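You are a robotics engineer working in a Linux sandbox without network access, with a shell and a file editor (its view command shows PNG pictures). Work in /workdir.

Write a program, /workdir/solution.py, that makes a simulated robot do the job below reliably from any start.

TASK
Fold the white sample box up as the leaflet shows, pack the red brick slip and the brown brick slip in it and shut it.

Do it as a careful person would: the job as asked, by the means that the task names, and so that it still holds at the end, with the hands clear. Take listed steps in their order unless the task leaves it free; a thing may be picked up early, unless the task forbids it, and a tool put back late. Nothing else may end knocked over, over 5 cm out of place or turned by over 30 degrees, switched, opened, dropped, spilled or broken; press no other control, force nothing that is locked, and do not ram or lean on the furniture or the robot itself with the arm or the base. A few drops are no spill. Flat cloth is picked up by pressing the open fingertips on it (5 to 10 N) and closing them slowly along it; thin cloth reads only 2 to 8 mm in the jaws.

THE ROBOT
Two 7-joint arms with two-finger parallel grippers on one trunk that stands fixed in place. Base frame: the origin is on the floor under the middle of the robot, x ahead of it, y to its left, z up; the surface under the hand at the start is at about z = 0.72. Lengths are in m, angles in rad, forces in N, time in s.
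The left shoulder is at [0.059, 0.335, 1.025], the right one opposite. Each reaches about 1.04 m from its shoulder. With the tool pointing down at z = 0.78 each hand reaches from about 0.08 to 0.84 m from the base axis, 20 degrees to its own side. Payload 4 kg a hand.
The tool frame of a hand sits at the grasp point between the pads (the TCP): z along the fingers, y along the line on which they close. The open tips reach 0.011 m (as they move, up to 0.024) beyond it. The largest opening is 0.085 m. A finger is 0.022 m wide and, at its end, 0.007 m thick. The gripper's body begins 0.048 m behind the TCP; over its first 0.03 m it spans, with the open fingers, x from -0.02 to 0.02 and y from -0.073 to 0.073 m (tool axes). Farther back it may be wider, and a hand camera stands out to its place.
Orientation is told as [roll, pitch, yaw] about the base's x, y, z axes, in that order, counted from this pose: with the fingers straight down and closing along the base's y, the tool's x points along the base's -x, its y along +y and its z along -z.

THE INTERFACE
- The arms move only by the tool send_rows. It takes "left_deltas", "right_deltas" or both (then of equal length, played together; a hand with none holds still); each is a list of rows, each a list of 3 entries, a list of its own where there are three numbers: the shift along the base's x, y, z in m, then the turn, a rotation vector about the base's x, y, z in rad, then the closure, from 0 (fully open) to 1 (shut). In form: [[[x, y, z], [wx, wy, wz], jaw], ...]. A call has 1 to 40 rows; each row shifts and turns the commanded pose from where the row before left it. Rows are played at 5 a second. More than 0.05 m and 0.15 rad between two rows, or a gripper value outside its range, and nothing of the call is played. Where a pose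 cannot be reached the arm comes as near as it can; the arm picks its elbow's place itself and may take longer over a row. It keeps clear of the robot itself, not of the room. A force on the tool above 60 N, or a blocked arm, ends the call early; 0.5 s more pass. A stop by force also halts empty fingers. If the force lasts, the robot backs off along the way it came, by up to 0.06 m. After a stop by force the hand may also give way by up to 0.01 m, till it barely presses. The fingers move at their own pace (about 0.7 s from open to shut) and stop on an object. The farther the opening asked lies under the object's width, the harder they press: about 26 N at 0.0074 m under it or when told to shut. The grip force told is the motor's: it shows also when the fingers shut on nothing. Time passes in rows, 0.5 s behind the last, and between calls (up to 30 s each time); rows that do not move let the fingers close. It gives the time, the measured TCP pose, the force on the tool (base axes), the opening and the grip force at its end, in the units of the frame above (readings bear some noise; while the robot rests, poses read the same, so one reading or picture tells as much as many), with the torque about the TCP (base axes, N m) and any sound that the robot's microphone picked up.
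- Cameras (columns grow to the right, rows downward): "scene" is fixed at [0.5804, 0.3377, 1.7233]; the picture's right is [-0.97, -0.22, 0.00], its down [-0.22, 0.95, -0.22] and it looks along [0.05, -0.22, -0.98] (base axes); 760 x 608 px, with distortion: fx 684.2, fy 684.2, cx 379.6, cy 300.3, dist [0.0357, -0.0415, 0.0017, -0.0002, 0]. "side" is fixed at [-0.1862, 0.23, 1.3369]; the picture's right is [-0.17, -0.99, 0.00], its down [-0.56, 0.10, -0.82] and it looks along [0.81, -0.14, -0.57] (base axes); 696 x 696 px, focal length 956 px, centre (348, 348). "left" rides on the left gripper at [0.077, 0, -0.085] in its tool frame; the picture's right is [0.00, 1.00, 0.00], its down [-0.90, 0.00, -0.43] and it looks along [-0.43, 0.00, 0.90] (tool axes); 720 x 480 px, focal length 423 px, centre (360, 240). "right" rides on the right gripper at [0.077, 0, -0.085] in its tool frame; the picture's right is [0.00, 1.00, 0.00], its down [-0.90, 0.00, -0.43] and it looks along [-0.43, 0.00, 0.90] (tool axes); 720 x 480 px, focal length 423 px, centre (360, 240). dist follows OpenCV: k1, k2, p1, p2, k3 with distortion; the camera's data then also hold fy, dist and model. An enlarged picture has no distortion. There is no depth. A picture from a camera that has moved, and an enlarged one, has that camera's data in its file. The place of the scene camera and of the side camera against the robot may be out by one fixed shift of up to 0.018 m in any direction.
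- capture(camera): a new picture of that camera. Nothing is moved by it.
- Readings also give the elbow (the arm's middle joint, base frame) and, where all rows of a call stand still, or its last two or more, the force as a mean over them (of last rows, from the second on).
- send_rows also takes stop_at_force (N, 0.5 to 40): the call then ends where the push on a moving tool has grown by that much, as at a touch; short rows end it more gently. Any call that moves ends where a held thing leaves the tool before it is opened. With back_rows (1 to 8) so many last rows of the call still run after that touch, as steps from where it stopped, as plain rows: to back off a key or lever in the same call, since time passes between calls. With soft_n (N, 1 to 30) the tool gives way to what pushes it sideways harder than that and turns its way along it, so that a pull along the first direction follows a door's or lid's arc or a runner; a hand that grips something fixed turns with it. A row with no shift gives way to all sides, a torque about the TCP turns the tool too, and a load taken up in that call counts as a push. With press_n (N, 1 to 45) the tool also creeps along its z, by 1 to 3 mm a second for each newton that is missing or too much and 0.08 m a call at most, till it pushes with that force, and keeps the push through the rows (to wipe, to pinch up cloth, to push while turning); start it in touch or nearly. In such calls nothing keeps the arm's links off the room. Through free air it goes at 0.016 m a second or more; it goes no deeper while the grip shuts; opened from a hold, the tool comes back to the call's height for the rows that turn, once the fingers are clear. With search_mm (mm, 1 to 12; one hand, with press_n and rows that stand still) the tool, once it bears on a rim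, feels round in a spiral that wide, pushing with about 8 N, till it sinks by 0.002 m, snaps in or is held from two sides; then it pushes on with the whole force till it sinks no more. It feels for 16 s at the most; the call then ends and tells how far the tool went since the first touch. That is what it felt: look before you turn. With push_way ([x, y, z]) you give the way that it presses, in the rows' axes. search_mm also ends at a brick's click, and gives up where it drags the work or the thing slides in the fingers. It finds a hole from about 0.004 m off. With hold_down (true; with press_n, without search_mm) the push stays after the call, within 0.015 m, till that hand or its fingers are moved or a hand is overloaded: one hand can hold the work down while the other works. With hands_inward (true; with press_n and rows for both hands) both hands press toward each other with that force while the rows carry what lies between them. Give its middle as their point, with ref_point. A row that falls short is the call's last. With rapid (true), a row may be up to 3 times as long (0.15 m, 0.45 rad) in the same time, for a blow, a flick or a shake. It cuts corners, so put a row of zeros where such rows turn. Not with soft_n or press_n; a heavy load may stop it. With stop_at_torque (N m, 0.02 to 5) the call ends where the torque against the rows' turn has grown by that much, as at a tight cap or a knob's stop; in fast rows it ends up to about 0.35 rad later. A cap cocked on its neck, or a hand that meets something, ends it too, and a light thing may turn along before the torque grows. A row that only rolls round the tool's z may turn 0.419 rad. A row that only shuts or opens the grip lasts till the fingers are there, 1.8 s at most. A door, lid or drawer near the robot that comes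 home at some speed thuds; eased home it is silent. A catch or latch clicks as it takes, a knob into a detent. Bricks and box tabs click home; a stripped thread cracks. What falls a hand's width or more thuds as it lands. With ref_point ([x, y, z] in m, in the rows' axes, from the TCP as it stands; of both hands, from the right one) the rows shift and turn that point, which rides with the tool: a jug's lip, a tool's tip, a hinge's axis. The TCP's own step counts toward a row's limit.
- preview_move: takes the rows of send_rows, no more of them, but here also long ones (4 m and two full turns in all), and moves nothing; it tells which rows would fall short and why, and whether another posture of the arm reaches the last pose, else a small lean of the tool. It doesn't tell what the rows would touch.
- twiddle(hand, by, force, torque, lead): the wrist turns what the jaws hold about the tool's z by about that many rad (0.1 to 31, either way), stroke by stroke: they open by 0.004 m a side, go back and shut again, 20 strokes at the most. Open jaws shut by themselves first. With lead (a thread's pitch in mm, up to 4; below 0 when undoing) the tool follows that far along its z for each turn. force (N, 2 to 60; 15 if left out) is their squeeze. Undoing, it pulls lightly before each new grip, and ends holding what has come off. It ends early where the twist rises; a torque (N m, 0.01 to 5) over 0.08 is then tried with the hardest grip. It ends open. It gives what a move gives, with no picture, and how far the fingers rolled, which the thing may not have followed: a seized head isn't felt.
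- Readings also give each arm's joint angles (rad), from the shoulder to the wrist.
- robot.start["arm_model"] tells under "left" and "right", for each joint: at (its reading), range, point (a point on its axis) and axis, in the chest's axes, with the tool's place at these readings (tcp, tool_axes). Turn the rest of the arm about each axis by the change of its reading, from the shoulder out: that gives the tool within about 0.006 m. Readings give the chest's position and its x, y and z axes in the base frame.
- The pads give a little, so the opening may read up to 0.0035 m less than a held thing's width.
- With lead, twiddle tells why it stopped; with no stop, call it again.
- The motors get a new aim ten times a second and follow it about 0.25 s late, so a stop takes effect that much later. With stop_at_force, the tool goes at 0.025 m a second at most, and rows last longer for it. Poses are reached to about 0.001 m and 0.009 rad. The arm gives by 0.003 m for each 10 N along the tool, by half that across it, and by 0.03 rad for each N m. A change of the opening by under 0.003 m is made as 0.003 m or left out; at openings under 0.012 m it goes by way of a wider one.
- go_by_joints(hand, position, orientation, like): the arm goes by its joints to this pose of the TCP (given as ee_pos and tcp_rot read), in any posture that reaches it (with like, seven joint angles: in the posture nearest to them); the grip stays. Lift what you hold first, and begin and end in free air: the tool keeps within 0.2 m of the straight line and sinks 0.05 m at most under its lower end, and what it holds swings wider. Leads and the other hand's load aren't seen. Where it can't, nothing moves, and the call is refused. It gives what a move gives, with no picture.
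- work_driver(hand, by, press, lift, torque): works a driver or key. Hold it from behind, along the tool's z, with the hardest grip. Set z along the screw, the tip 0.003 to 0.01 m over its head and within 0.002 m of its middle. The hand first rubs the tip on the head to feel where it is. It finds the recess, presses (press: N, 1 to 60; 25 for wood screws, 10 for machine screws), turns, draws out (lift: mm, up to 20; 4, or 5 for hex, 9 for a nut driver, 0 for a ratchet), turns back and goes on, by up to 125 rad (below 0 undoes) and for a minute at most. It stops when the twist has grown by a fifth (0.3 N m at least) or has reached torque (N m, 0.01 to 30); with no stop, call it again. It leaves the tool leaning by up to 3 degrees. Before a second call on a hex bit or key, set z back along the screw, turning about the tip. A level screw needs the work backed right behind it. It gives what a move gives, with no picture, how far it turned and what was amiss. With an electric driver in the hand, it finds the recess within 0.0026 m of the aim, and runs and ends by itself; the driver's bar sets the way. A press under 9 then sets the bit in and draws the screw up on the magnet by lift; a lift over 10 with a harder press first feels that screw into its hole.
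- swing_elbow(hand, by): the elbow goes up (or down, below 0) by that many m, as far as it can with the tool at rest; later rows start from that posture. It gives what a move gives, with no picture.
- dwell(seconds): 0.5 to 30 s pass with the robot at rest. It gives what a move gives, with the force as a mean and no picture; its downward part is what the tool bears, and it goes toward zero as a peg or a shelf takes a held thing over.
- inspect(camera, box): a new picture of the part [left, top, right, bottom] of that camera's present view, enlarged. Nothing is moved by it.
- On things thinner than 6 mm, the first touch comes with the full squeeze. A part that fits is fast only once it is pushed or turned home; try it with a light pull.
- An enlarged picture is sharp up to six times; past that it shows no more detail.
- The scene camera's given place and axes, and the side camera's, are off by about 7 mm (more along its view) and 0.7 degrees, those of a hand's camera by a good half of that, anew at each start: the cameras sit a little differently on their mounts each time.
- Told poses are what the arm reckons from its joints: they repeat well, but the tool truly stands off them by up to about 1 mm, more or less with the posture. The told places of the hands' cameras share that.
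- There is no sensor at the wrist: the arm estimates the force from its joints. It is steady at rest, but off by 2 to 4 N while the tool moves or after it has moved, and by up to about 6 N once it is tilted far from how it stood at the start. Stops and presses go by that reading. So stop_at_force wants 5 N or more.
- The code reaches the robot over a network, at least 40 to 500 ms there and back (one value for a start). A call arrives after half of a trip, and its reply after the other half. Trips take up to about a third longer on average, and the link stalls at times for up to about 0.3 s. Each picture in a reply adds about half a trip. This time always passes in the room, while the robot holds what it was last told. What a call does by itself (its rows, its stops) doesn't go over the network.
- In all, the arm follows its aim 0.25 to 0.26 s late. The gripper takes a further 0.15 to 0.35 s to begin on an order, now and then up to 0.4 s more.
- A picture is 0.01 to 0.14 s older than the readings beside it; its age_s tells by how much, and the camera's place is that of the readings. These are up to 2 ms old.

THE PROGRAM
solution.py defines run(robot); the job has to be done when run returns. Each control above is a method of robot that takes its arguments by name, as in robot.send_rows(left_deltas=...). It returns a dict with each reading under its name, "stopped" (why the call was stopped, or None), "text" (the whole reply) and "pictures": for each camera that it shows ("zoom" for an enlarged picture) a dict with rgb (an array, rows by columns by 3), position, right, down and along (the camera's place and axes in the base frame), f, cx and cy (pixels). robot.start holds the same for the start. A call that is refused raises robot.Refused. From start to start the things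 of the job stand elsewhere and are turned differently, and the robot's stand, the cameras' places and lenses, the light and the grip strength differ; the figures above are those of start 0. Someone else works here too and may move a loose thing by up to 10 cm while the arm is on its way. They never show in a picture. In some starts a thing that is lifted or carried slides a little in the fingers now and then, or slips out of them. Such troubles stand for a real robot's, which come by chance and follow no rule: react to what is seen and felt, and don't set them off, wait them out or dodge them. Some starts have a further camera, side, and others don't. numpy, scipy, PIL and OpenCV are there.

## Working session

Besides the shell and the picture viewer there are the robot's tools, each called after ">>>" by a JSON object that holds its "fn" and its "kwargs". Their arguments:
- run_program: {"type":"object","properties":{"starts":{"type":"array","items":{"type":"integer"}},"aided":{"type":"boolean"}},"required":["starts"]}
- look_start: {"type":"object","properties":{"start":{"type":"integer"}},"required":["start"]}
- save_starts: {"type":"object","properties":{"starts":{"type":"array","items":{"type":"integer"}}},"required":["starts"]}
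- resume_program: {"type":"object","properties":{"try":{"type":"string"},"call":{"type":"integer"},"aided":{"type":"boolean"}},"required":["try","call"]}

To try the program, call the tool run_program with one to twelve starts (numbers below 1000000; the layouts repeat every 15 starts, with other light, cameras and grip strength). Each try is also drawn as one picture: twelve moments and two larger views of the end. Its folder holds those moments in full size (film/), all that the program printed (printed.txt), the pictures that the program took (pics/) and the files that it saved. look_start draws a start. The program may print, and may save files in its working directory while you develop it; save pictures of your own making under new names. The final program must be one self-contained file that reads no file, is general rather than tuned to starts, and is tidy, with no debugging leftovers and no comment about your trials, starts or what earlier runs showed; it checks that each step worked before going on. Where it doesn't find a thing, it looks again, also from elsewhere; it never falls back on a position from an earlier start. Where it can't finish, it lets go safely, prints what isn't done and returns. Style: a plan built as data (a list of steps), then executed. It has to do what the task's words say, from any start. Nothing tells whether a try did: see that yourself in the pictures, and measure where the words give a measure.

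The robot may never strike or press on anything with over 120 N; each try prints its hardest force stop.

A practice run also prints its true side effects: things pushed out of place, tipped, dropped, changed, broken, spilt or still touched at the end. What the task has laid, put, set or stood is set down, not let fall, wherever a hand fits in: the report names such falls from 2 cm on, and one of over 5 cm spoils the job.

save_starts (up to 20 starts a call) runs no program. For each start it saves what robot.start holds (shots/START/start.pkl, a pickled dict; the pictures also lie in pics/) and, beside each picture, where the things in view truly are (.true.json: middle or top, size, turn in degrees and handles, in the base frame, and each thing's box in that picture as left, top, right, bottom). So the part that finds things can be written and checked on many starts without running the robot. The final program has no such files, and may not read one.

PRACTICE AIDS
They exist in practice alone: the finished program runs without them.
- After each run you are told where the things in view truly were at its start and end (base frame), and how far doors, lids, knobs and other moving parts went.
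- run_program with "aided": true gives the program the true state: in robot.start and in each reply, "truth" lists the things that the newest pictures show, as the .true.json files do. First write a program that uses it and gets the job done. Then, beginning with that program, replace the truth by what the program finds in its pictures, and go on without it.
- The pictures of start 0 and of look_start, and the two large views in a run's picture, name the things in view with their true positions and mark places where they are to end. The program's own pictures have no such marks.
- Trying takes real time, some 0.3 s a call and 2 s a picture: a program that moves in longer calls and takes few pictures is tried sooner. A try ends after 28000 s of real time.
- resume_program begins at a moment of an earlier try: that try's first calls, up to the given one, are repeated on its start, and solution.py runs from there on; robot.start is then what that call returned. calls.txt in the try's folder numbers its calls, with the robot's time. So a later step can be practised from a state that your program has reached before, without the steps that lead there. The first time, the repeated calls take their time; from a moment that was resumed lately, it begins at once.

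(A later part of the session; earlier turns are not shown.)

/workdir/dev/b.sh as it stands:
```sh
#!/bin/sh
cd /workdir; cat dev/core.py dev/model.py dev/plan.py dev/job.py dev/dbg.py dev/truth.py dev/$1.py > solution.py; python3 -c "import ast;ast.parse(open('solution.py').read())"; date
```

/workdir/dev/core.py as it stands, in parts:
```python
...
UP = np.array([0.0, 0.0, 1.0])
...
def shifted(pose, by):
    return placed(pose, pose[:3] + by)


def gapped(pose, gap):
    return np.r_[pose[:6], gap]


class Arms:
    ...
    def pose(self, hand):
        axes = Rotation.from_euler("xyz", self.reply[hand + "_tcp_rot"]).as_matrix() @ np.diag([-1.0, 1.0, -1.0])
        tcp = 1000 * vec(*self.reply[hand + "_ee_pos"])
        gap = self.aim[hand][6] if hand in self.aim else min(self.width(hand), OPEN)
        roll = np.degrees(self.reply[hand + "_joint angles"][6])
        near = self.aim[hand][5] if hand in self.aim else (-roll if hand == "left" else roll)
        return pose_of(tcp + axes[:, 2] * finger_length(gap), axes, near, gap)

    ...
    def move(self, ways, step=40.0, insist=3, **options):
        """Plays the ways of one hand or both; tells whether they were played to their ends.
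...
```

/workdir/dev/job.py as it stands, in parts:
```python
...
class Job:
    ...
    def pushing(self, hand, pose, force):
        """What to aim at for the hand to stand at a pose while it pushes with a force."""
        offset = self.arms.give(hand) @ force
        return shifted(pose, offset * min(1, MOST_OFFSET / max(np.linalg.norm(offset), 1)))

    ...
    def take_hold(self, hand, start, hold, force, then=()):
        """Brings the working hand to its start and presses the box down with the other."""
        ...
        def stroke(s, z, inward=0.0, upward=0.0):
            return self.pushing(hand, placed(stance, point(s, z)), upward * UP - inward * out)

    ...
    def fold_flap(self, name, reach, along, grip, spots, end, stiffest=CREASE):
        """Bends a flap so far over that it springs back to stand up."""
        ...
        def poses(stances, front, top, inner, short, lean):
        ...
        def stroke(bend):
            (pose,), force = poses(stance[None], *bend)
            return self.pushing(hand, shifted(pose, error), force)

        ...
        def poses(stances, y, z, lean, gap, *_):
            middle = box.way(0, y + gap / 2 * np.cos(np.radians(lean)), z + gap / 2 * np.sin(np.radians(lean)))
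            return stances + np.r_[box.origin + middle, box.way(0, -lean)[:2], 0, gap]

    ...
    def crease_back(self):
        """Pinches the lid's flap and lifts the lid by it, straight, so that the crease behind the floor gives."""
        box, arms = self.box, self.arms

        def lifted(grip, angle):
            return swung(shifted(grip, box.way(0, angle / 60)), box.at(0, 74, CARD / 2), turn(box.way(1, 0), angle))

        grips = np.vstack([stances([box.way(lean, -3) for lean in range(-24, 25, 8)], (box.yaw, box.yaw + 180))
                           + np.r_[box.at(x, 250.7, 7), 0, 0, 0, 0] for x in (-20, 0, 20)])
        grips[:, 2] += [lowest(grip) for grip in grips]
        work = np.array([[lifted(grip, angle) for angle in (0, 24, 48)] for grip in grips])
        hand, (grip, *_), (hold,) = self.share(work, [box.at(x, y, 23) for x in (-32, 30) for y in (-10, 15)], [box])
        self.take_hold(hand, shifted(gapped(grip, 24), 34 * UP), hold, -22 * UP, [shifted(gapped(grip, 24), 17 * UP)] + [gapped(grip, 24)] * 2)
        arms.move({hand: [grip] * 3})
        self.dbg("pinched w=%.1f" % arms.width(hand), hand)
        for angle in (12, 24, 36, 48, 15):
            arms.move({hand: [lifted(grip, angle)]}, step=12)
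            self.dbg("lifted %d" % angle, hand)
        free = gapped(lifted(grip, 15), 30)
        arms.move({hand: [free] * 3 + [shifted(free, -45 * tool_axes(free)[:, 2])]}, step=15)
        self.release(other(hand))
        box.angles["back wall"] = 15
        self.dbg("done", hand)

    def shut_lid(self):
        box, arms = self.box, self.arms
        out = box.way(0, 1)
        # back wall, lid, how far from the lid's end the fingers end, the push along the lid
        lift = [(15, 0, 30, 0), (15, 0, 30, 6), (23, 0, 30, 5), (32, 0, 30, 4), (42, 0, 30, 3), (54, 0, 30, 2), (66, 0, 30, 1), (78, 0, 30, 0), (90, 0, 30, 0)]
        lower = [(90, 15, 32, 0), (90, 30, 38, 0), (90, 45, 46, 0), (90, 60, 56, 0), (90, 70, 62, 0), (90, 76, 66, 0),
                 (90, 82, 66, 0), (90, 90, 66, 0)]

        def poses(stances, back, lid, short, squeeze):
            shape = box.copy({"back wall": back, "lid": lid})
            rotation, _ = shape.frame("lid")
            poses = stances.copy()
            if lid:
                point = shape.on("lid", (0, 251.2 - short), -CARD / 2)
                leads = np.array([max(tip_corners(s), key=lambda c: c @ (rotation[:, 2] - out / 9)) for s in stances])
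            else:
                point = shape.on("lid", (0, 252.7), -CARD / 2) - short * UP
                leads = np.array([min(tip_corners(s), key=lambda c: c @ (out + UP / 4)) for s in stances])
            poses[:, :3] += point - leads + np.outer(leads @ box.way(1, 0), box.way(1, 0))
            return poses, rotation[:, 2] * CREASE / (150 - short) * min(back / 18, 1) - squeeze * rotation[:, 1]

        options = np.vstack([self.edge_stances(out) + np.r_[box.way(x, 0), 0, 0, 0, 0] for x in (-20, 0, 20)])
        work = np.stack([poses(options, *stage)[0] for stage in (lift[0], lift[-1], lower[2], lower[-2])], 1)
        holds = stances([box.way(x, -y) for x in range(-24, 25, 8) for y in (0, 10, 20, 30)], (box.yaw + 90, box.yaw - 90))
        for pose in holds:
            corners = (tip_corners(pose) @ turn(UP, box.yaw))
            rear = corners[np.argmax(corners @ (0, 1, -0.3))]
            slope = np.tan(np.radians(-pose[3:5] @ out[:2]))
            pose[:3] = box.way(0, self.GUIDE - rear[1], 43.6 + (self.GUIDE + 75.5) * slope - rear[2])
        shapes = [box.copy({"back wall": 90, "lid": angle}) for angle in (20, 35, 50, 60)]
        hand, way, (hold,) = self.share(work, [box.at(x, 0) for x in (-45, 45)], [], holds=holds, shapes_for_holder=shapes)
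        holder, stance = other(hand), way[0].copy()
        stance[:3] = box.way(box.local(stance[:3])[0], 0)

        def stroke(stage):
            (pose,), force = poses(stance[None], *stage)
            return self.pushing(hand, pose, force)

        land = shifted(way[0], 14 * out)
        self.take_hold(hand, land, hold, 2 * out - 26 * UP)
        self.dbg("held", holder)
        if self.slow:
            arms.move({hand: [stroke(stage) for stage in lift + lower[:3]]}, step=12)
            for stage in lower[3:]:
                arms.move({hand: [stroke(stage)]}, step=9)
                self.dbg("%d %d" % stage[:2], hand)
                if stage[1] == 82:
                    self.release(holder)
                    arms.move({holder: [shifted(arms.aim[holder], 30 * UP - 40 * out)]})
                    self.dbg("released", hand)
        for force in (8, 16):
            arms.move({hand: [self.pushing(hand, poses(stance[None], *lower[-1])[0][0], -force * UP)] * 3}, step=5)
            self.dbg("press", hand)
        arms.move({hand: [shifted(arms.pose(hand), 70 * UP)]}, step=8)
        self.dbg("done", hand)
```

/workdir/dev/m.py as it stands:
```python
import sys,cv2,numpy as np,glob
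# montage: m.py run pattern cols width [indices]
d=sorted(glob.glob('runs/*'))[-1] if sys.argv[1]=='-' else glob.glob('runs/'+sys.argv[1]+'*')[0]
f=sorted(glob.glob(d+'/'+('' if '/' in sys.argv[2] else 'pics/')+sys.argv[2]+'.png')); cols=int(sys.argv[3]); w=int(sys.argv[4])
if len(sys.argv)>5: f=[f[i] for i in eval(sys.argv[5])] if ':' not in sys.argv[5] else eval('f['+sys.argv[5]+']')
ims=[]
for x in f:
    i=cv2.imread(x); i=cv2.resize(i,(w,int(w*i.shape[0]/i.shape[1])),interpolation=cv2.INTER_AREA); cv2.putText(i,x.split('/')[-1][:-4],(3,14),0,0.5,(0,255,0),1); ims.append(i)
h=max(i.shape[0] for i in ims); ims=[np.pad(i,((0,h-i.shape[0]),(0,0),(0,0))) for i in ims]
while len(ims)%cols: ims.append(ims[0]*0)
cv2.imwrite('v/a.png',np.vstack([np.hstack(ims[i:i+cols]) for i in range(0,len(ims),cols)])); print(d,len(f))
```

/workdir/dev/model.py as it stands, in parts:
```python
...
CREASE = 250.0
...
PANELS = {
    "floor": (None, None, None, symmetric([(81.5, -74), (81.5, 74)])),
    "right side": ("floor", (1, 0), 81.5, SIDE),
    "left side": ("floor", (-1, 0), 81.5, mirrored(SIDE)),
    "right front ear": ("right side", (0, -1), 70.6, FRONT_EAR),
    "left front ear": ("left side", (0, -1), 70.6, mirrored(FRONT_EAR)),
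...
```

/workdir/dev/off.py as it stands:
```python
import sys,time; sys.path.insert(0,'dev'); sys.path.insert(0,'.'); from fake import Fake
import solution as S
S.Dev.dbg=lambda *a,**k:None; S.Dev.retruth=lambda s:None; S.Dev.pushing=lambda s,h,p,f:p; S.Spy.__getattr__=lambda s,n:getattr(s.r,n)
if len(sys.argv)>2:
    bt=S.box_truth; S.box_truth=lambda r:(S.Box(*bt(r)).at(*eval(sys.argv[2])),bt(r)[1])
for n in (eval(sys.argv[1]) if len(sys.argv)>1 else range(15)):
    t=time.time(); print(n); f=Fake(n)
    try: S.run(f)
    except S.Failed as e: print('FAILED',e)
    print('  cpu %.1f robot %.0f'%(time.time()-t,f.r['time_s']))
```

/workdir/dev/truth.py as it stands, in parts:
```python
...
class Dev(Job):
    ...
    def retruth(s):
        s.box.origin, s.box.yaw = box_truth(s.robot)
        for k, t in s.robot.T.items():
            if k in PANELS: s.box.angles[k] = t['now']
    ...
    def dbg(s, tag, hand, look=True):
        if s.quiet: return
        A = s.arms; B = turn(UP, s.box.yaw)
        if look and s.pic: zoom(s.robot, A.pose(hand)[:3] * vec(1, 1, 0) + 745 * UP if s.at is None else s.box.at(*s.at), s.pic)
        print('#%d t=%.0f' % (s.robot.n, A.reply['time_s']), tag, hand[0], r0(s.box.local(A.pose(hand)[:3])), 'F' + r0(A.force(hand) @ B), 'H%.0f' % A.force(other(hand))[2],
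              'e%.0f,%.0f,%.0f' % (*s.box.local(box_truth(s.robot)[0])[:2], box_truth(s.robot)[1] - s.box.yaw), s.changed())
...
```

>>> {"fn": "resume_program", "kwargs": {"try": "050_start0", "call": 190, "aided": true}}

```text
start 0: the program ran to its end; ended at 349 s after 21 calls; force stops 0; side effects: samples lid is still touched; picture: runs/051_start0/film.png
truly, at the start (base frame, m): white sample box middle [0.588, 0.101, 0.721], turned -33.0 degrees; red brick slip middle [0.321, 0.01, 0.73], turned -124.0 degrees; white sample box inside top [0.589, 0.103, 0.723], turned -33.0 degrees; brown brick slip middle [0.49, -0.16, 0.73], turned 125.0 degrees; white sample box inner wall middle [0.512, -0.016, 0.721], turned to 0.0 degrees (shut 90.0, open 0.0); white sample box wall top middle [0.525, 0.003, 0.721], turned to 0.0 degrees (shut 90.0, open 0.0); white sample box right front ear middle [0.621, -0.033, 0.721], turned to 0.0 degrees (shut 90.0, open 0.0); white sample box front wall middle [0.537, 0.022, 0.721], turned to -0.0 degrees (shut 90.0, open 0.0); white sample box left front ear middle [0.452, 0.076, 0.721], turned to 0.0 degrees (shut 90.0, open 0.0); white sample box right side middle [0.673, 0.046, 0.721], turned to 0.0 degrees (shut 90.0, open 0.0); white sample box left back ear middle [0.554, 0.234, 0.721], turned to 0.0 degrees (shut 90.0, open 0.0); white sample box left side middle [0.503, 0.156, 0.721], turned to 0.0 degrees (shut 90.0, open 0.0); white sample box left lid wing middle [0.612, 0.306, 0.721], turned to 0.0 degrees (shut 90.0, open 0.0); white sample box back wall middle [0.639, 0.18, 0.721], turned to -0.0 degrees (shut 90.0, open 0.0); leaflet middle [0.879, -0.05, 0.853], turned -144.0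 degrees; white sample box lid middle [0.687, 0.254, 0.721], turned to 0.0 degrees (shut 90.0, open 0.0)
truly, at the end (base frame, m): white sample box middle [0.51, -0.028, 0.721], turned -34.0 degrees; red brick slip middle [0.48, -0.004, 0.733], turned -125.0 degrees; white sample box left lid wing middle [0.449, 0.018, 0.761], turned to 91.0 degrees (shut 90.0, open 0.0); white sample box lid flap middle [0.476, -0.078, 0.775], turned to 92.5 degrees (shut 90.0, open 0.0); white sample box left side middle [0.443, 0.018, 0.741], turned to 89.5 degrees (shut 90.0, open 0.0); white sample box left front ear middle [0.423, -0.055, 0.741], turned to 89.5 degrees (shut 90.0, open 0.0); white sample box lid middle [0.516, -0.02, 0.775], turned to 82.4 degrees (shut 90.0, open 0.0); white sample box wall top middle [0.47, -0.087, 0.761], turned to 76.3 degrees (shut 90.0, open 0.0); white sample box inner wall middle [0.473, -0.084, 0.743], turned to 102.4 degrees (shut 90.0, open 0.0); white sample box front wall middle [0.469, -0.09, 0.741], turned to 89.4 degrees (shut 90.0, open 0.0); white sample box left back ear middle [0.501, 0.064, 0.741], turned to 89.1 degrees (shut 90.0, open 0.0); white sample box back wall middle [0.553, 0.035, 0.741], turned to 85.4 degrees (shut 90.0, open 0.0); white sample box right lid wing middle [0.576, -0.067, 0.761], turned to 93.2 degrees (shut 90.0, open 0.0); white sample box right side middle [0.578, -0.074, 0.741], turned to 89.5 degrees (shut 90.0, open 0.0); leaflet middle [0.879, -0.05, 0.853], turned -144.0 degrees
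truly, parts that move: white sample box inner wall turns from 90 (shut) to 0 (open) degrees: 0 at the start, 0 to 102.4 on the way, 102.4 at the end; white sample box wall top turns from 90 (shut) to 0 (open) degrees: 0 at the start, 0 to 76.3 on the way, 76.3 at the end; white sample box right front ear turns from 90 (shut) to 0 (open) degrees: 0 at the start, 0 to 89.5 on the way, 89.5 at the end; white sample box front wall turns from 90 (shut) to 0 (open) degrees: -0 at the start, -0 to 89.5 on the way, 89.4 at the end; white sample box left front ear turns from 90 (shut) to 0 (open) degrees: 0 at the start, 0 to 89.5 on the way, 89.5 at the end; white sample box right side turns from 90 (shut) to 0 (open) degrees: 0 at the start, 0 to 89.5 on the way, 89.5 at the end; white sample box left back ear turns from 90 (shut) to 0 (open) degrees: 0 at the start, 0 to 90.3 on the way, 89.1 at the end; white sample box left side turns from 90 (shut) to 0 (open) degrees: 0 at the start, 0 to 89.5 on the way, 89.5 at the end
#6 t=336 press l [-21,-50,36] F[-2,0,18] H-0 e0,0,0 bw=91 fw=89 iw=102 lbe=90 lf=92 lfe=90 lid=92 llw=91 ls=89 rfe=90 rlw=93 rs=89 wt=76
#8 t=338 press l [-21,-50,36] F[1,-1,35] H-1 e0,0,0 bw=90
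#12 t=342 press l [-61,-30,37] F[-1,-1,19] H-0 e0,0,0 bw=88 lid=95 ls=90
#14 t=344 press l [-61,-30,37] F[0,-1,37] H-0 e0,0,0 lf=93
#17 t=346 up l [-61,-30,45] F[-1,-1,-1] H-1 e0,0,0 bw=87 lbe=89 lf=92 lid=91
#19 t=347 up l [-61,-30,54] F[-1,0,1] H-0 e0,0,0 bw=86 lid=88
#21 t=349 up l [-61,-30,68] F[-1,1,-0] H-1 e0,0,0 bw=85 lid=82
```

```bash
cd /workdir
python3 - <<'E'
p=open('dev/job.py').read()
p=p.replace("shifted(gapped(grip, 24), 34 * UP), hold, -22 * UP, [shifted(gapped(grip, 24), 17 * UP)] + [gapped(grip, 24)] * 2)","shifted(gapped(grip, 52), 34 * UP), hold, -22 * UP, [shifted(gapped(grip, 52), 17 * UP)] + [gapped(grip, 52)] * 2)")
p=p.replace("free = gapped(lifted(grip, 15), 30)","free = gapped(lifted(grip, 15), 50)")
p=p.replace("for y in (0, 10, 20, 30)], (box.yaw + 90, box.yaw - 90))","for y in (0, 6)], (box.yaw + 90, box.yaw - 90))")
p=p.replace("for angle in (12, 24, 36, 48, 15):\n            arms.move({hand: [lifted(grip, angle)]}, step=12)\n            self.dbg(\"lifted %d\" % angle, hand)","arms.move({hand: [lifted(grip, angle) for angle in (12, 24, 36, 48, 48, 36, 24, 15)]}, step=16)")
p=p.replace("lift + lower[:3]]}, step=12)\n            for stage in lower[3:]:","lift + lower[:1]]}, step=12)\n            for stage in lower[1:]:")
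p=p.replace("for force in (8, 16):","for force in (8,):")
p=p.replace("arms.move({hand: [shifted(arms.pose(hand), 70 * UP)]}, step=8)\n        self.dbg(\"done\", hand)","arms.move({hand: [shifted(arms.pose(hand), 40 * UP)]}, step=4)\n        self.dbg(\"done\", hand)")
open('dev/job.py','w').write(p)
E
cat > dev/e8.py <<'E'
def run(robot):
    J = Dev(robot); J.pic = 60; J.GUIDE = -63.5
    J.box.angles.update({k: 90 for k in PANELS if 'side' in k or 'ear' in k or k in ('front wall', 'wall top', 'inner wall')})
    for name, reach, along, spots, end in (('right lid wing', 29.8, (0, 190), [(-x, y) for x in (0, 25) for y in (170, 190)], 163),
            ('left lid wing', 29.8, (0, 190), [(x, y) for x in (0, 20) for y in (170, 190)], 163),
            ('lid flap', 29.8, (0, 0), [(0, y) for y in (135, 160)], 140)):
        J.fold_flap(name, reach, along, 25, spots, end); J.retruth()
    J.at = (0, 110, 50); J.pic = 150
    J.crease_back()
    J.slow = True; J.at = (0, 0, 40); J.pic = 110
    J.shut_lid()
    J.robot.dwell(seconds=20); J.dbg('end', 'left')
E
dev/b.sh e8; python3 dev/off.py "[0]" "(20,-140)" 2>&1 | tail -8
```

```text
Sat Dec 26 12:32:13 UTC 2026
0
  share right [126.0, 190.0, 2.0] [-10.6, -18.2, -33.0, 0.0] hold [-25.0, 190.0, 5.4] [-6.0, 10.4, -120.0, 0.0] room 17.6
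  share left [-126.0, 190.0, 2.0] [7.3, 13.1, -33.0, 0.0] hold [20.0, 170.0, 9.9] [-0.0, -32.0, -60.0, 0.0] room 35.4
  share left [0.0, 300.0, 2.0] [0.5, 0.8, 57.0, 0.0] hold [-0.0, 135.0, 7.9] [-0.0, -22.0, -60.0, 0.0] room 41.5
  share left [-20.0, 250.7, 8.9] [-8.3, 1.8, -33.0, 0.0] hold [30.0, -10.0, 27.9] [-0.0, -22.0, -60.0, 0.0] room 33.9
FAILED the hands find no room
  cpu 2.0 robot 72
```

```bash
cd /workdir; sed -i 's/for angle in (20, 35, 50, 60)\]/for angle in (20, 32, 42)]/' dev/job.py; dev/b.sh e8; python3 dev/off.py "[0]" "(20,-140)" 2>&1 | tail -3
```

```text
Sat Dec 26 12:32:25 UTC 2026
    S.Dev.dbg=lambda *a,**k:None; S.Dev.retruth=lambda s:None; S.Dev.pushing=lambda s,h,p,f:p; S.Spy.__getattr__=lambda s,n:getattr(s.r,n)
                                                                                                                            ~~~~~~~^^^^^^^
AttributeError: 'Fake' object has no attribute 'dwell'
```

```bash
cd /workdir; python3 dev/off.py "[0]" "(20,-140)" 2>&1 | grep share | tail -1
```

```text
  share left [-20.0, 258.0, 16.1] [0.5, 0.8, 57.0, 0.0] hold [45.0, -74.6, 46.6] [16.9, -18.1, -123.0, 0.0] room 45.2
```

>>> {"fn": "resume_program", "kwargs": {"try": "044_start0", "call": 114, "aided": true}}

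```text
start 0: the program ran to its end; ended at 349 s after 71 calls; force stops 0; side effects: none; picture: runs/052_start0/film.png
truly, at the start (base frame, m): white sample box middle [0.588, 0.101, 0.721], turned -33.0 degrees; red brick slip middle [0.321, 0.01, 0.73], turned -124.0 degrees; white sample box inside top [0.589, 0.103, 0.723], turned -33.0 degrees; brown brick slip middle [0.49, -0.16, 0.73], turned 125.0 degrees; white sample box inner wall middle [0.512, -0.016, 0.721], turned to 0.0 degrees (shut 90.0, open 0.0); white sample box wall top middle [0.525, 0.003, 0.721], turned to 0.0 degrees (shut 90.0, open 0.0); white sample box right front ear middle [0.621, -0.033, 0.721], turned to 0.0 degrees (shut 90.0, open 0.0); white sample box front wall middle [0.537, 0.022, 0.721], turned to -0.0 degrees (shut 90.0, open 0.0); white sample box left front ear middle [0.452, 0.076, 0.721], turned to 0.0 degrees (shut 90.0, open 0.0); white sample box right side middle [0.673, 0.046, 0.721], turned to 0.0 degrees (shut 90.0, open 0.0); white sample box left back ear middle [0.554, 0.234, 0.721], turned to 0.0 degrees (shut 90.0, open 0.0); white sample box left side middle [0.503, 0.156, 0.721], turned to 0.0 degrees (shut 90.0, open 0.0); white sample box left lid wing middle [0.612, 0.306, 0.721], turned to 0.0 degrees (shut 90.0, open 0.0); white sample box back wall middle [0.639, 0.18, 0.721], turned to -0.0 degrees (shut 90.0, open 0.0); leaflet middle [0.879, -0.05, 0.853], turned -144.0 degrees; white sample box lid middle [0.687, 0.254, 0.721], turned to 0.0 degrees (shut 90.0, open 0.0)
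truly, at the end (base frame, m): white sample box middle [0.51, -0.027, 0.721], turned -34.0 degrees; red brick slip middle [0.479, -0.003, 0.733], turned -125.0 degrees; white sample box inside top [0.511, -0.026, 0.723], turned -34.0 degrees; brown brick slip middle [0.538, -0.039, 0.733], turned 56.0 degrees; white sample box lid middle [0.514, -0.021, 0.765], turned to 89.5 degrees (shut 90.0, open 0.0); white sample box left lid wing middle [0.448, 0.02, 0.751], turned to 86.9 degrees (shut 90.0, open 0.0); white sample box wall top middle [0.47, -0.086, 0.761], turned to 76.8 degrees (shut 90.0, open 0.0); white sample box lid flap middle [0.475, -0.079, 0.755], turned to 88.4 degrees (shut 90.0, open 0.0); white sample box left side middle [0.443, 0.019, 0.741], turned to 89.3 degrees (shut 90.0, open 0.0); white sample box back wall middle [0.552, 0.035, 0.741], turned to 86.3 degrees (shut 90.0, open 0.0); white sample box front wall middle [0.468, -0.088, 0.741], turned to 89.4 degrees (shut 90.0, open 0.0); white sample box left back ear middle [0.501, 0.065, 0.741], turned to 89.2 degrees (shut 90.0, open 0.0); white sample box inner wall middle [0.472, -0.083, 0.743], turned to 101.9 degrees (shut 90.0, open 0.0); white sample box right lid wing middle [0.576, -0.067, 0.751], turned to 91.0 degrees (shut 90.0, open 0.0); white sample box left front ear middle [0.423, -0.053, 0.741], turned to 89.5 degrees (shut 90.0, open 0.0); white sample box right back ear middle [0.599, -0.002, 0.741], turned to 89.2 degrees (shut 90.0, open 0.0)
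truly, parts that move: white sample box inner wall turns from 90 (shut) to 0 (open) degrees: 0 at the start, 0 to 102.3 on the way, 101.9 at the end; white sample box wall top turns from 90 (shut) to 0 (open) degrees: 0 at the start, 0 to 77.7 on the way, 76.8 at the end; white sample box right front ear turns from 90 (shut) to 0 (open) degrees: 0 at the start, 0 to 90 on the way, 89.5 at the end; white sample box front wall turns from 90 (shut) to 0 (open) degrees: -0 at the start, -0 to 90.6 on the way, 89.4 at the end; white sample box left front ear turns from 90 (shut) to 0 (open) degrees: 0 at the start, 0 to 90.2 on the way, 89.5 at the end; white sample box right side turns from 90 (shut) to 0 (open) degrees: 0 at the start, 0 to 88.5 on the way, 88.4 at the end; white sample box left back ear turns from 90 (shut) to 0 (open) degrees: 0 at the start, 0 to 90.1 on the way, 89.2 at the end; white sample box left side turns from 90 (shut) to 0 (open) degrees: 0 at the start, 0 to 89.3 on the way, 89.3 at the end
  share right [126.0, 190.0, 2.0] [-9.2, -15.5, -34.0, 0.0] hold [-25.0, 190.0, 5.4] [-6.0, 10.4, -120.0, 0.0] room 18.7
#7 t=229 edge [78.4, 190.0] r [119,189,3] F[25,-2,5] H38 e0,-1,0 fw=89 iw=102 lbe=88 lfe=90 ls=88 rbe=84 rfe=90 rs=88 wt=76
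#9 t=231 lift r [114,189,15] F[27,1,5] H39 e-2,-1,0 rlw=24
#11 t=238 over r [64,189,7] F[3,3,8] H38 e-0,-1,0 rlw=172
#14 t=243 done r [109,190,43] F[-1,0,0] H-1 e-0,-1,0 rlw=91
  share left [-126.0, 190.0, 2.0] [7.6, 13.0, -34.0, 0.0] hold [20.0, 170.0, 9.9] [-0.0, -32.0, -60.0, 0.0] room 34.8
#18 t=253 edge [-76.9, 190.0] l [-118,192,1] F[-19,1,2] H30 e-1,2,0 
#20 t=254 lift l [-97,192,20] F[-1,0,0] H29 e0,1,-1 llw=6
#22 t=260 over l [-64,190,9] F[1,0,6] H29 e-3,1,-1 llw=164
#25 t=264 done l [-105,190,43] F[-1,0,0] H0 e-3,1,-1 llw=85
  share left [-0.0, 300.0, 2.0] [0.6, 0.8, 55.0, 0.0] hold [0.0, 135.0, 7.9] [-0.0, -22.0, -60.0, 0.0] room 40.7
#29 t=273 edge [0.0, 252.6] l [-1,293,1] F[-3,27,3] H39 e1,0,0 
#31 t=275 lift l [-1,287,18] F[-2,24,10] H39 e2,-1,0 lf=36
#33 t=281 over l [-1,241,12] F[1,2,3] H39 e2,0,0 lf=158
#36 t=286 done l [0,281,42] F[-2,0,0] H0 e2,0,0 lf=81
  share left [-20.0, 250.7, 8.9] [-8.3, 2.1, -35.0, 0.0] hold [30.0, -10.0, 27.9] [11.0, -19.1, -30.0, 0.0] room 37.8
#40 t=294 pinched w=3.3 l [-20,252,9] F[-1,2,-0] H22 e-0,0,0 lf=93
#44 t=302 done l [-27,230,97] F[-1,0,-0] H0 e-1,-0,0 bw=12 lf=81
  share left [-20.0, 258.0, 16.1] [0.6, 0.8, 55.0, 0.0] hold [45.0, -74.5, 45.7] [9.7, -14.1, -125.0, 0.0] room 38.4
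#47 t=308 held r [45,-75,43] F[3,0,22] H-1 e0,-1,0 fw=90
#50 t=316 90 30 l [-20,34,127] F[-1,2,2] H22 e0,-1,1 bw=91 fw=91 lbe=90 lid=30
#52 t=318 90 45 l [-21,18,106] F[-1,0,2] H22 e0,-1,1 lid=45
#54 t=319 90 60 l [-21,13,83] F[0,2,3] H23 e0,-1,1 fw=90 lf=82 lid=59 wt=77
#56 t=320 90 70 l [-21,12,67] F[-1,0,3] H23 e0,-1,1 lf=97 lid=70 llw=86 wt=78
#58 t=321 90 76 l [-21,14,57] F[-1,-1,2] H23 e0,-1,1 bw=90 lf=100 lid=78
#60 t=322 90 82 l [-21,13,52] F[-3,-2,4] H22 e0,-1,1 lf=101 lid=82
#63 t=324 released l [-21,14,50] F[-2,0,3] H-1 e0,-0,1 fw=89 lf=94 lid=83 wt=77
#65 t=325 90 90 l [-20,12,42] F[-3,1,5] H-1 e0,-0,1 bw=91 lf=90 lid=90 llw=87 ls=89
#67 t=326 press l [-20,12,40] F[0,1,7] H-1 e0,-0,1 lf=88 lid=92
#69 t=329 done l [-19,11,80] F[-1,1,0] H-1 e0,-0,1 bw=86 lbe=89 lid=90
#71 t=329 end l [-19,11,80] F[-1,1,0] H-1 e0,-0,1
```

```bash
cd /workdir; python3 dev/m.py - '*zoom' 4 470 "[-10,-9,-8,-7,-6,-5,-3,-1]"; sed -n '139,140p' runs/052_start0/calls.txt
```

```text
runs/052_start0 8
139 264.5 s inspect
140 269.6 s send_rows
```

View /workdir/v/a.png

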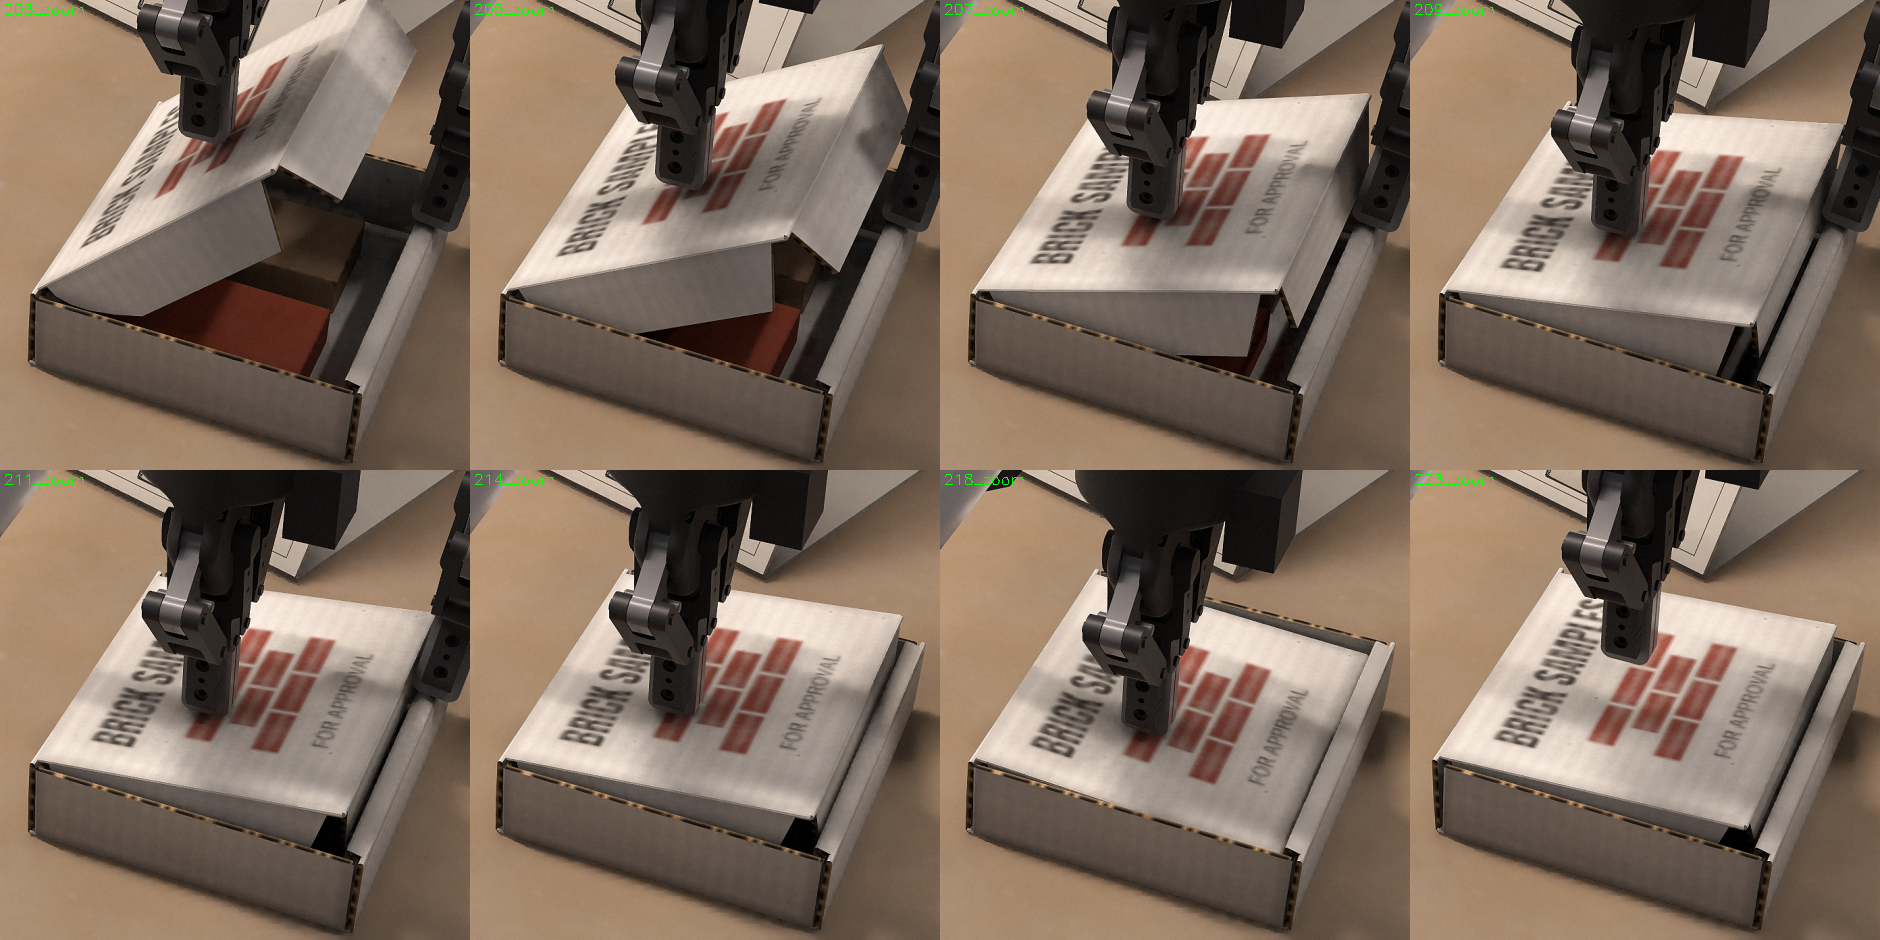

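```bash
cd /workdir; cat > dev/e8.py <<'E'
def run(robot):
    J = Dev(robot); J.pic = 60; J.GUIDE = -63.5
    J.box.angles.update({k: 90 for k in PANELS if 'side' in k or 'ear' in k or 'wing' in k or k in ('front wall', 'wall top', 'inner wall')})
    J.fold_flap('lid flap', 29.8, (0, 0), 25, [(0, y) for y in (135, 160)], 112); J.retruth()
    J.at = (0, 110, 50); J.pic = 150
    J.crease_back()
    J.slow = True; J.at = (0, 0, 40); J.pic = 110
    J.shut_lid()
    J.robot.dwell(seconds=20); J.dbg('end', 'left')
E
sed -i 's/for stage in lower\[1:\]:/for stage in lower[2:]:/; s/lift + lower\[:1\]\]/lift + lower[:2]]/' dev/job.py; dev/b.sh e8
```

```text
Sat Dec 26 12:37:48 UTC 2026
```

>>> {"fn": "resume_program", "kwargs": {"try": "052_start0", "call": 139, "aided": true}}

```text
start 0: the program ran to its end; ended at 348 s after 47 calls; force stops 0; side effects: samples lid is still touched; picture: runs/053_start0/film.png
truly, at the start (base frame, m): white sample box middle [0.588, 0.101, 0.721], turned -33.0 degrees; red brick slip middle [0.321, 0.01, 0.73], turned -124.0 degrees; white sample box inside top [0.589, 0.103, 0.723], turned -33.0 degrees; brown brick slip middle [0.49, -0.16, 0.73], turned 125.0 degrees; white sample box inner wall middle [0.512, -0.016, 0.721], turned to 0.0 degrees (shut 90.0, open 0.0); white sample box wall top middle [0.525, 0.003, 0.721], turned to 0.0 degrees (shut 90.0, open 0.0); white sample box right front ear middle [0.621, -0.033, 0.721], turned to 0.0 degrees (shut 90.0, open 0.0); white sample box front wall middle [0.537, 0.022, 0.721], turned to -0.0 degrees (shut 90.0, open 0.0); white sample box left front ear middle [0.452, 0.076, 0.721], turned to 0.0 degrees (shut 90.0, open 0.0); white sample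 box right side middle [0.673, 0.046, 0.721], turned to 0.0 degrees (shut 90.0, open 0.0); white sample box left back ear middle [0.554, 0.234, 0.721], turned to 0.0 degrees (shut 90.0, open 0.0); white sample box left side middle [0.503, 0.156, 0.721], turned to 0.0 degrees (shut 90.0, open 0.0); white sample box left lid wing middle [0.612, 0.306, 0.721], turned to 0.0 degrees (shut 90.0, open 0.0); white sample box back wall middle [0.639, 0.18, 0.721], turned to -0.0 degrees (shut 90.0, open 0.0); leaflet middle [0.879, -0.05, 0.853], turned -144.0 degrees; white sample box lid middle [0.687, 0.254, 0.721], turned to 0.0 degrees (shut 90.0, open 0.0)
truly, at the end (base frame, m): white sample box middle [0.513, -0.021, 0.721], turned -32.0 degrees; red brick slip middle [0.482, 0.001, 0.733], turned -122.0 degrees; white sample box inside top [0.514, -0.02, 0.723], turned -32.0 degrees; brown brick slip middle [0.542, -0.033, 0.733], turned 59.0 degrees; white sample box lid middle [0.522, -0.007, 0.79], turned to 71.3 degrees (shut 90.0, open 0.0); white sample box lid flap middle [0.483, -0.071, 0.828], turned to -7.3 degrees (shut 90.0, open 0.0); white sample box left lid wing middle [0.451, 0.026, 0.778], turned to 85.9 degrees (shut 90.0, open 0.0); white sample box wall top middle [0.476, -0.082, 0.761], turned to 77.3 degrees (shut 90.0, open 0.0); white sample box left side middle [0.444, 0.022, 0.741], turned to 88.6 degrees (shut 90.0, open 0.0); white sample box right lid wing middle [0.583, -0.055, 0.778], turned to 89.8 degrees (shut 90.0, open 0.0); white sample box front wall middle [0.474, -0.085, 0.741], turned to 89.4 degrees (shut 90.0, open 0.0); white sample box inner wall middle [0.478, -0.079, 0.743], turned to 101.4 degrees (shut 90.0, open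 0.0); white sample box back wall middle [0.554, 0.044, 0.741], turned to 83.0 degrees (shut 90.0, open 0.0); white sample box left back ear middle [0.5, 0.07, 0.741], turned to 88.8 degrees (shut 90.0, open 0.0); white sample box left front ear middle [0.427, -0.052, 0.741], turned to 89.5 degrees (shut 90.0, open 0.0); white sample box right side middle [0.583, -0.064, 0.741], turned to 88.7 degrees (shut 90.0, open 0.0)
truly, parts that move: white sample box inner wall turns from 90 (shut) to 0 (open) degrees: 0 at the start, 0 to 102.3 on the way, 101.4 at the end; white sample box wall top turns from 90 (shut) to 0 (open) degrees: 0 at the start, 0 to 77.5 on the way, 77.3 at the end; white sample box right front ear turns from 90 (shut) to 0 (open) degrees: 0 at the start, 0 to 89.7 on the way, 89.5 at the end; white sample box front wall turns from 90 (shut) to 0 (open) degrees: -0 at the start, -0 to 90.2 on the way, 89.4 at the end; white sample box left front ear turns from 90 (shut) to 0 (open) degrees: 0 at the start, 0 to 89.8 on the way, 89.5 at the end; white sample box right side turns from 90 (shut) to 0 (open) degrees: 0 at the start, 0 to 88.7 on the way, 88.7 at the end; white sample box left back ear turns from 90 (shut) to 0 (open) degrees: 0 at the start, 0 to 90.1 on the way, 88.8 at the end; white sample box left side turns from 90 (shut) to 0 (open) degrees: 0 at the start, 0 to 88.7 on the way, 88.6 at the end
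  share left [-0.0, 300.0, 2.0] [0.6, 0.8, 55.0, 0.0] hold [0.0, 135.0, 5.4] [-6.0, -10.4, -60.0, 0.0] room 35.9
#7 t=273 edge [0.0, 253.3] l [-1,294,1] F[-1,26,4] H41 e2,0,0 fw=89 iw=102 lbe=88 llw=85 ls=88 rbe=84 rfe=90 rlw=91 rs=88 wt=76
#9 t=274 lift l [-1,287,19] F[-1,24,11] H41 e3,-1,0 lf=36
#11 t=280 over l [0,248,20] F[0,5,2] H41 e3,0,0 lf=132
#14 t=285 done l [0,282,42] F[-1,0,-1] H1 e3,0,0 lf=67
  share left [-20.0, 250.7, 8.9] [-8.3, 2.1, -35.0, 0.0] hold [30.0, -10.0, 27.9] [11.0, -19.1, -30.0, 0.0] room 37.8
#18 t=293 pinched w=3.3 l [-19,251,11] F[0,2,2] H26 e1,-0,0 lf=93 lfe=90
#22 t=301 done l [-26,229,97] F[-1,-1,-1] H1 e0,-1,1 bw=11 lf=67 lid=2
  share left [-20.0, 258.0, 16.1] [0.6, 0.8, 55.0, 0.0] hold [45.0, -74.6, 46.6] [16.2, -18.7, -125.0, 0.0] room 45.2
#25 t=306 held r [45,-75,44] F[1,2,21] H1 e1,-2,1 fw=90
#28 t=315 90 45 l [-21,18,106] F[-1,0,2] H21 e1,-2,1 bw=91 lbe=90 lid=45
#30 t=316 90 60 l [-20,18,88] F[-3,6,10] H21 e1,-2,1 bw=84 fw=89 lbe=89 lf=54 lid=63 wt=77
#32 t=317 90 70 l [-20,16,82] F[-9,5,28] H22 e1,-2,1 bw=82 iw=101 lf=35 lid=69 llw=86 wt=78
#34 t=318 90 76 l [-21,14,58] F[-1,0,2] H15 e-0,6,3 bw=85 lf=-40 lid=83 ls=89 rlw=90 wt=77
#36 t=319 90 82 l [-20,13,53] F[-1,1,4] H16 e-0,6,3 bw=86 lf=-49 lid=86 llw=87
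#39 t=321 released l [-23,16,51] F[0,1,2] H0 e-3,9,3 bw=87 lf=-8 lid=87
#41 t=322 90 90 l [-21,13,44] F[-4,3,9] H0 e-3,9,3 bw=88 lbe=90 lf=-9 lid=90
#43 t=324 press l [-21,13,44] F[-3,3,11] H0 e-2,10,3 bw=89 lf=-15
#45 t=328 done l [-20,12,84] F[-1,0,1] H0 e-3,9,3 bw=83 lbe=89 lf=-7 lid=71 llw=86
#47 t=328 end l [-20,12,84] F[-1,0,1] H0 e-3,9,3
```

```bash
cd /workdir; python3 - <<'E'
p=open('dev/job.py').read()
a=p.index("        lower = [")
b=p.index("        def poses(stances, back, lid, short, squeeze):")
p=p[:a]+"""        lower = [(90, 15, 32, 0), (90, 30, 42, 0), (90, 45, 60, 0), (90, 56, 85, 0), (90, 64, 102, 0), (90, 70, 110, 0)]
        tuck = [(90, 73, 95, 0), (90, 78, 75, 0), (90, 83, 66, 0)]
        home = [(90, 87, 50, 0), (90, 91, 40, 0)]

"""+p[b:]
p=p.replace("rotation[:, 2] * CREASE / (150 - short) * min(back / 18, 1)","rotation[:, 2] * 180 / (138 - short) * min(back / 18, 1)")
p=p.replace("(lift[0], lift[-1], lower[2], lower[-2])","(lift[0], lift[-1], lower[2], tuck[-1])")
p=p.replace("for y in (0, 6)], (box.yaw + 90, box.yaw - 90))","for y in self.LEANS], (box.yaw + 90, box.yaw - 90))")
a=p.index("        self.take_hold(hand, land, hold, 2 * out - 26 * UP)")
p=p[:a]+'''        self.take_hold(hand, land, shifted(hold, -4 * out), 2 * out - 26 * UP)
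        self.dbg("held", holder)
        arms.move({hand: [stroke(stage) for stage in lift + lower[:3]]}, step=12)
        self.dbg("raised", hand)
        ready = shifted(hold, -30 * out + 14 * UP)
        arms.move({hand: [arms.aim[hand]] + [stroke(stage) for stage in lower[3:]],
                   holder: [arms.pose(holder), shifted(hold, 10 * UP - 8 * out), ready, ready]}, step=10)
        self.dbg("ready", hand)
        way = [self.pushing(holder, shifted(hold, box.way(0, y, z)), box.way(0, push, -down))
               for y, z, push, down in ((-17, 13, 0, 0), (-8, 7, 3, 1), (0, 2, 5, 2), (0, 0, 5, 14))]
        for w in way:
            arms.move({holder: [w]}, step=6)
            self.dbg("tuck", holder)
        arms.move({hand: [stroke(stage) for stage in tuck]}, step=8)
        self.dbg("tucked", hand)
        now = arms.pose(holder)
        arms.move({holder: [now, shifted(now, 8 * UP - 10 * out), shifted(now, 60 * UP - 70 * out)]}, step=15)
        self.dbg("released", hand)
        shut = poses(stance[None], *home[-1])[0][0]
        arms.move({hand: [stroke(stage) for stage in home] + [self.pushing(hand, shut, -3 * out - 12 * UP)] * 2}, step=6)
        self.dbg("press", hand)
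        arms.move({hand: [shifted(arms.pose(hand), 8 * UP)]}, step=3)
        arms.move({hand: [shifted(arms.pose(hand), 60 * UP)]}, step=15)
        self.dbg("done", hand)
'''
open('dev/job.py','w').write(p)
E
cat > dev/e8.py <<'E'
def run(robot):
    J = Dev(robot); J.pic = 60; J.GUIDE = -63; J.LEANS = (0, 10, 20, 28)
    J.box.angles.update({k: 90 for k in PANELS if k not in ('floor', 'back wall', 'lid')})
    J.slow = True; J.at = (0, 0, 40); J.pic = 110
    J.shut_lid()
    J.robot.dwell(seconds=20); J.dbg('end', 'left')
E
dev/b.sh e8;  python3 dev/off.py "[0]" "(20,-140)" 2>&1 | grep -i "share\|error\|fail"; sed -n '161,162p' runs/053_start0/calls.txt
```

```text
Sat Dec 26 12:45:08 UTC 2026
  share left [-20.0, 258.0, 16.5] [-2.0, 2.5, -123.0, 0.0] hold [45.0, -73.8, 47.3] [9.2, -29.8, 57.0, 0.0] room 34.4
AttributeError: 'Fake' object has no attribute 'dwell'
161 300.8 s inspect
162 305.1 s send_rows
```

>>> {"fn": "resume_program", "kwargs": {"try": "053_start0", "call": 161, "aided": true}}

```text
start 0: the program ran to its end; ended at 353 s after 29 calls; force stops 0; side effects: none; picture: runs/054_start0/film.png
truly, at the start (base frame, m): white sample box middle [0.588, 0.101, 0.721], turned -33.0 degrees; red brick slip middle [0.321, 0.01, 0.73], turned -124.0 degrees; white sample box inside top [0.589, 0.103, 0.723], turned -33.0 degrees; brown brick slip middle [0.49, -0.16, 0.73], turned 125.0 degrees; white sample box inner wall middle [0.512, -0.016, 0.721], turned to 0.0 degrees (shut 90.0, open 0.0); white sample box wall top middle [0.525, 0.003, 0.721], turned to 0.0 degrees (shut 90.0, open 0.0); white sample box right front ear middle [0.621, -0.033, 0.721], turned to 0.0 degrees (shut 90.0, open 0.0); white sample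 box front wall middle [0.537, 0.022, 0.721], turned to -0.0 degrees (shut 90.0, open 0.0); white sample box left front ear middle [0.452, 0.076, 0.721], turned to 0.0 degrees (shut 90.0, open 0.0); white sample box right side middle [0.673, 0.046, 0.721], turned to 0.0 degrees (shut 90.0, open 0.0); white sample box left back ear middle [0.554, 0.234, 0.721], turned to 0.0 degrees (shut 90.0, open 0.0); white sample box left side middle [0.503, 0.156, 0.721], turned to 0.0 degrees (shut 90.0, open 0.0); white sample box left lid wing middle [0.612, 0.306, 0.721], turned to 0.0 degrees (shut 90.0, open 0.0); white sample box back wall middle [0.639, 0.18, 0.721], turned to -0.0 degrees (shut 90.0, open 0.0); leaflet middle [0.879, -0.05, 0.853], turned -144.0 degrees; white sample box lid middle [0.687, 0.254, 0.721], turned to 0.0 degrees (shut 90.0, open 0.0)
truly, at the end (base frame, m): white sample box middle [0.51, -0.028, 0.721], turned -34.0 degrees; red brick slip middle [0.479, -0.004, 0.733], turned -125.0 degrees; white sample box inside top [0.511, -0.027, 0.723], turned -34.0 degrees; brown brick slip middle [0.537, -0.04, 0.733], turned 56.0 degrees; white sample box lid middle [0.512, -0.024, 0.757], turned to 92.2 degrees (shut 90.0, open 0.0); white sample box wall top middle [0.47, -0.087, 0.761], turned to 76.2 degrees (shut 90.0, open 0.0); white sample box left lid wing middle [0.447, 0.018, 0.743], turned to 87.1 degrees (shut 90.0, open 0.0); white sample box inner wall middle [0.472, -0.084, 0.743], turned to 102.5 degrees (shut 90.0, open 0.0); white sample box left side middle [0.442, 0.018, 0.741], turned to 89.3 degrees (shut 90.0, open 0.0); white sample box lid flap middle [0.474, -0.081, 0.739], turned to 88.2 degrees (shut 90.0, open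 0.0); white sample box front wall middle [0.468, -0.089, 0.741], turned to 89.4 degrees (shut 90.0, open 0.0); white sample box left front ear middle [0.422, -0.054, 0.741], turned to 89.5 degrees (shut 90.0, open 0.0); white sample box back wall middle [0.551, 0.033, 0.741], turned to 90.5 degrees (shut 90.0, open 0.0); white sample box left back ear middle [0.5, 0.064, 0.741], turned to 89.9 degrees (shut 90.0, open 0.0); white sample box right lid wing middle [0.575, -0.069, 0.743], turned to 91.0 degrees (shut 90.0, open 0.0); white sample box right side middle [0.577, -0.074, 0.741], turned to 89.3 degrees (shut 90.0, open 0.0)
truly, parts that move: white sample box inner wall turns from 90 (shut) to 0 (open) degrees: 0 at the start, 0 to 102.5 on the way, 102.5 at the end; white sample box wall top turns from 90 (shut) to 0 (open) degrees: 0 at the start, 0 to 76.4 on the way, 76.2 at the end; white sample box right front ear turns from 90 (shut) to 0 (open) degrees: 0 at the start, 0 to 0 on the way, 0 at the end; white sample box front wall turns from 90 (shut) to 0 (open) degrees: -0 at the start, -0 to 90.5 on the way, 89.4 at the end; white sample box left front ear turns from 90 (shut) to 0 (open) degrees: 0 at the start, 0 to 90 on the way, 89.5 at the end; white sample box right side turns from 90 (shut) to 0 (open) degrees: 0 at the start, 0 to 89.3 on the way, 89.3 at the end; white sample box left back ear turns from 90 (shut) to 0 (open) degrees: 0 at the start, 0 to 90.1 on the way, 89.9 at the end; white sample box left side turns from 90 (shut) to 0 (open) degrees: 0 at the start, 0 to 89.3 on the way, 89.3 at the end
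  share left [-20.0, 258.0, 16.1] [0.6, 0.8, 56.0, 0.0] hold [45.0, -73.9, 44.9] [1.0, -12.8, -124.0, 0.0] room 37.3
#6 t=307 held r [45,-78,42] F[0,0,21] H-1 e-0,-0,0 bw=11 fw=90 iw=102 lbe=88 lf=67 lfe=90 lid=2 llw=85 ls=88 rbe=84 rlw=91 rs=88 wt=76
#8 t=316 raised l [-21,29,96] F[-1,1,2] H20 e-0,-0,0 bw=91 lbe=90 lid=46
#10 t=318 ready l [-21,57,50] F[-2,-1,5] H-0 e-0,-0,0 fw=89 lid=73 llw=86 rbe=90
#12 t=319 tuck r [46,-91,58] F[1,-1,1] H5 e-0,-0,0 lid=74
#14 t=320 tuck r [45,-80,52] F[2,-3,1] H4 e-0,-0,0 bw=89 lbe=89 lf=84 lid=77 rbe=89
#16 t=322 tuck r [45,-72,46] F[1,-4,0] H3 e-0,-0,0 bw=88 lf=102 lid=79
#18 t=323 tuck r [45,-72,44] F[1,-3,11] H2 e-0,-0,0 fw=90 lid=80
#20 t=325 tucked l [-20,17,53] F[-2,5,4] H11 e-0,-0,0 bw=91 fw=89 lbe=90 lf=109
#22 t=327 released l [-20,14,50] F[1,0,2] H0 e-0,-0,0 lf=95 lid=83 rbe=90
#24 t=329 press l [-21,-13,38] F[1,5,10] H0 e-0,-0,0 lf=88 lid=92 llw=87 ls=89 rs=89
#27 t=332 done l [-21,-11,107] F[-2,0,-0] H0 e-0,-0,0 bw=90
#29 t=332 end l [-21,-11,107] F[-2,0,-0] H0 e-0,-0,0
```

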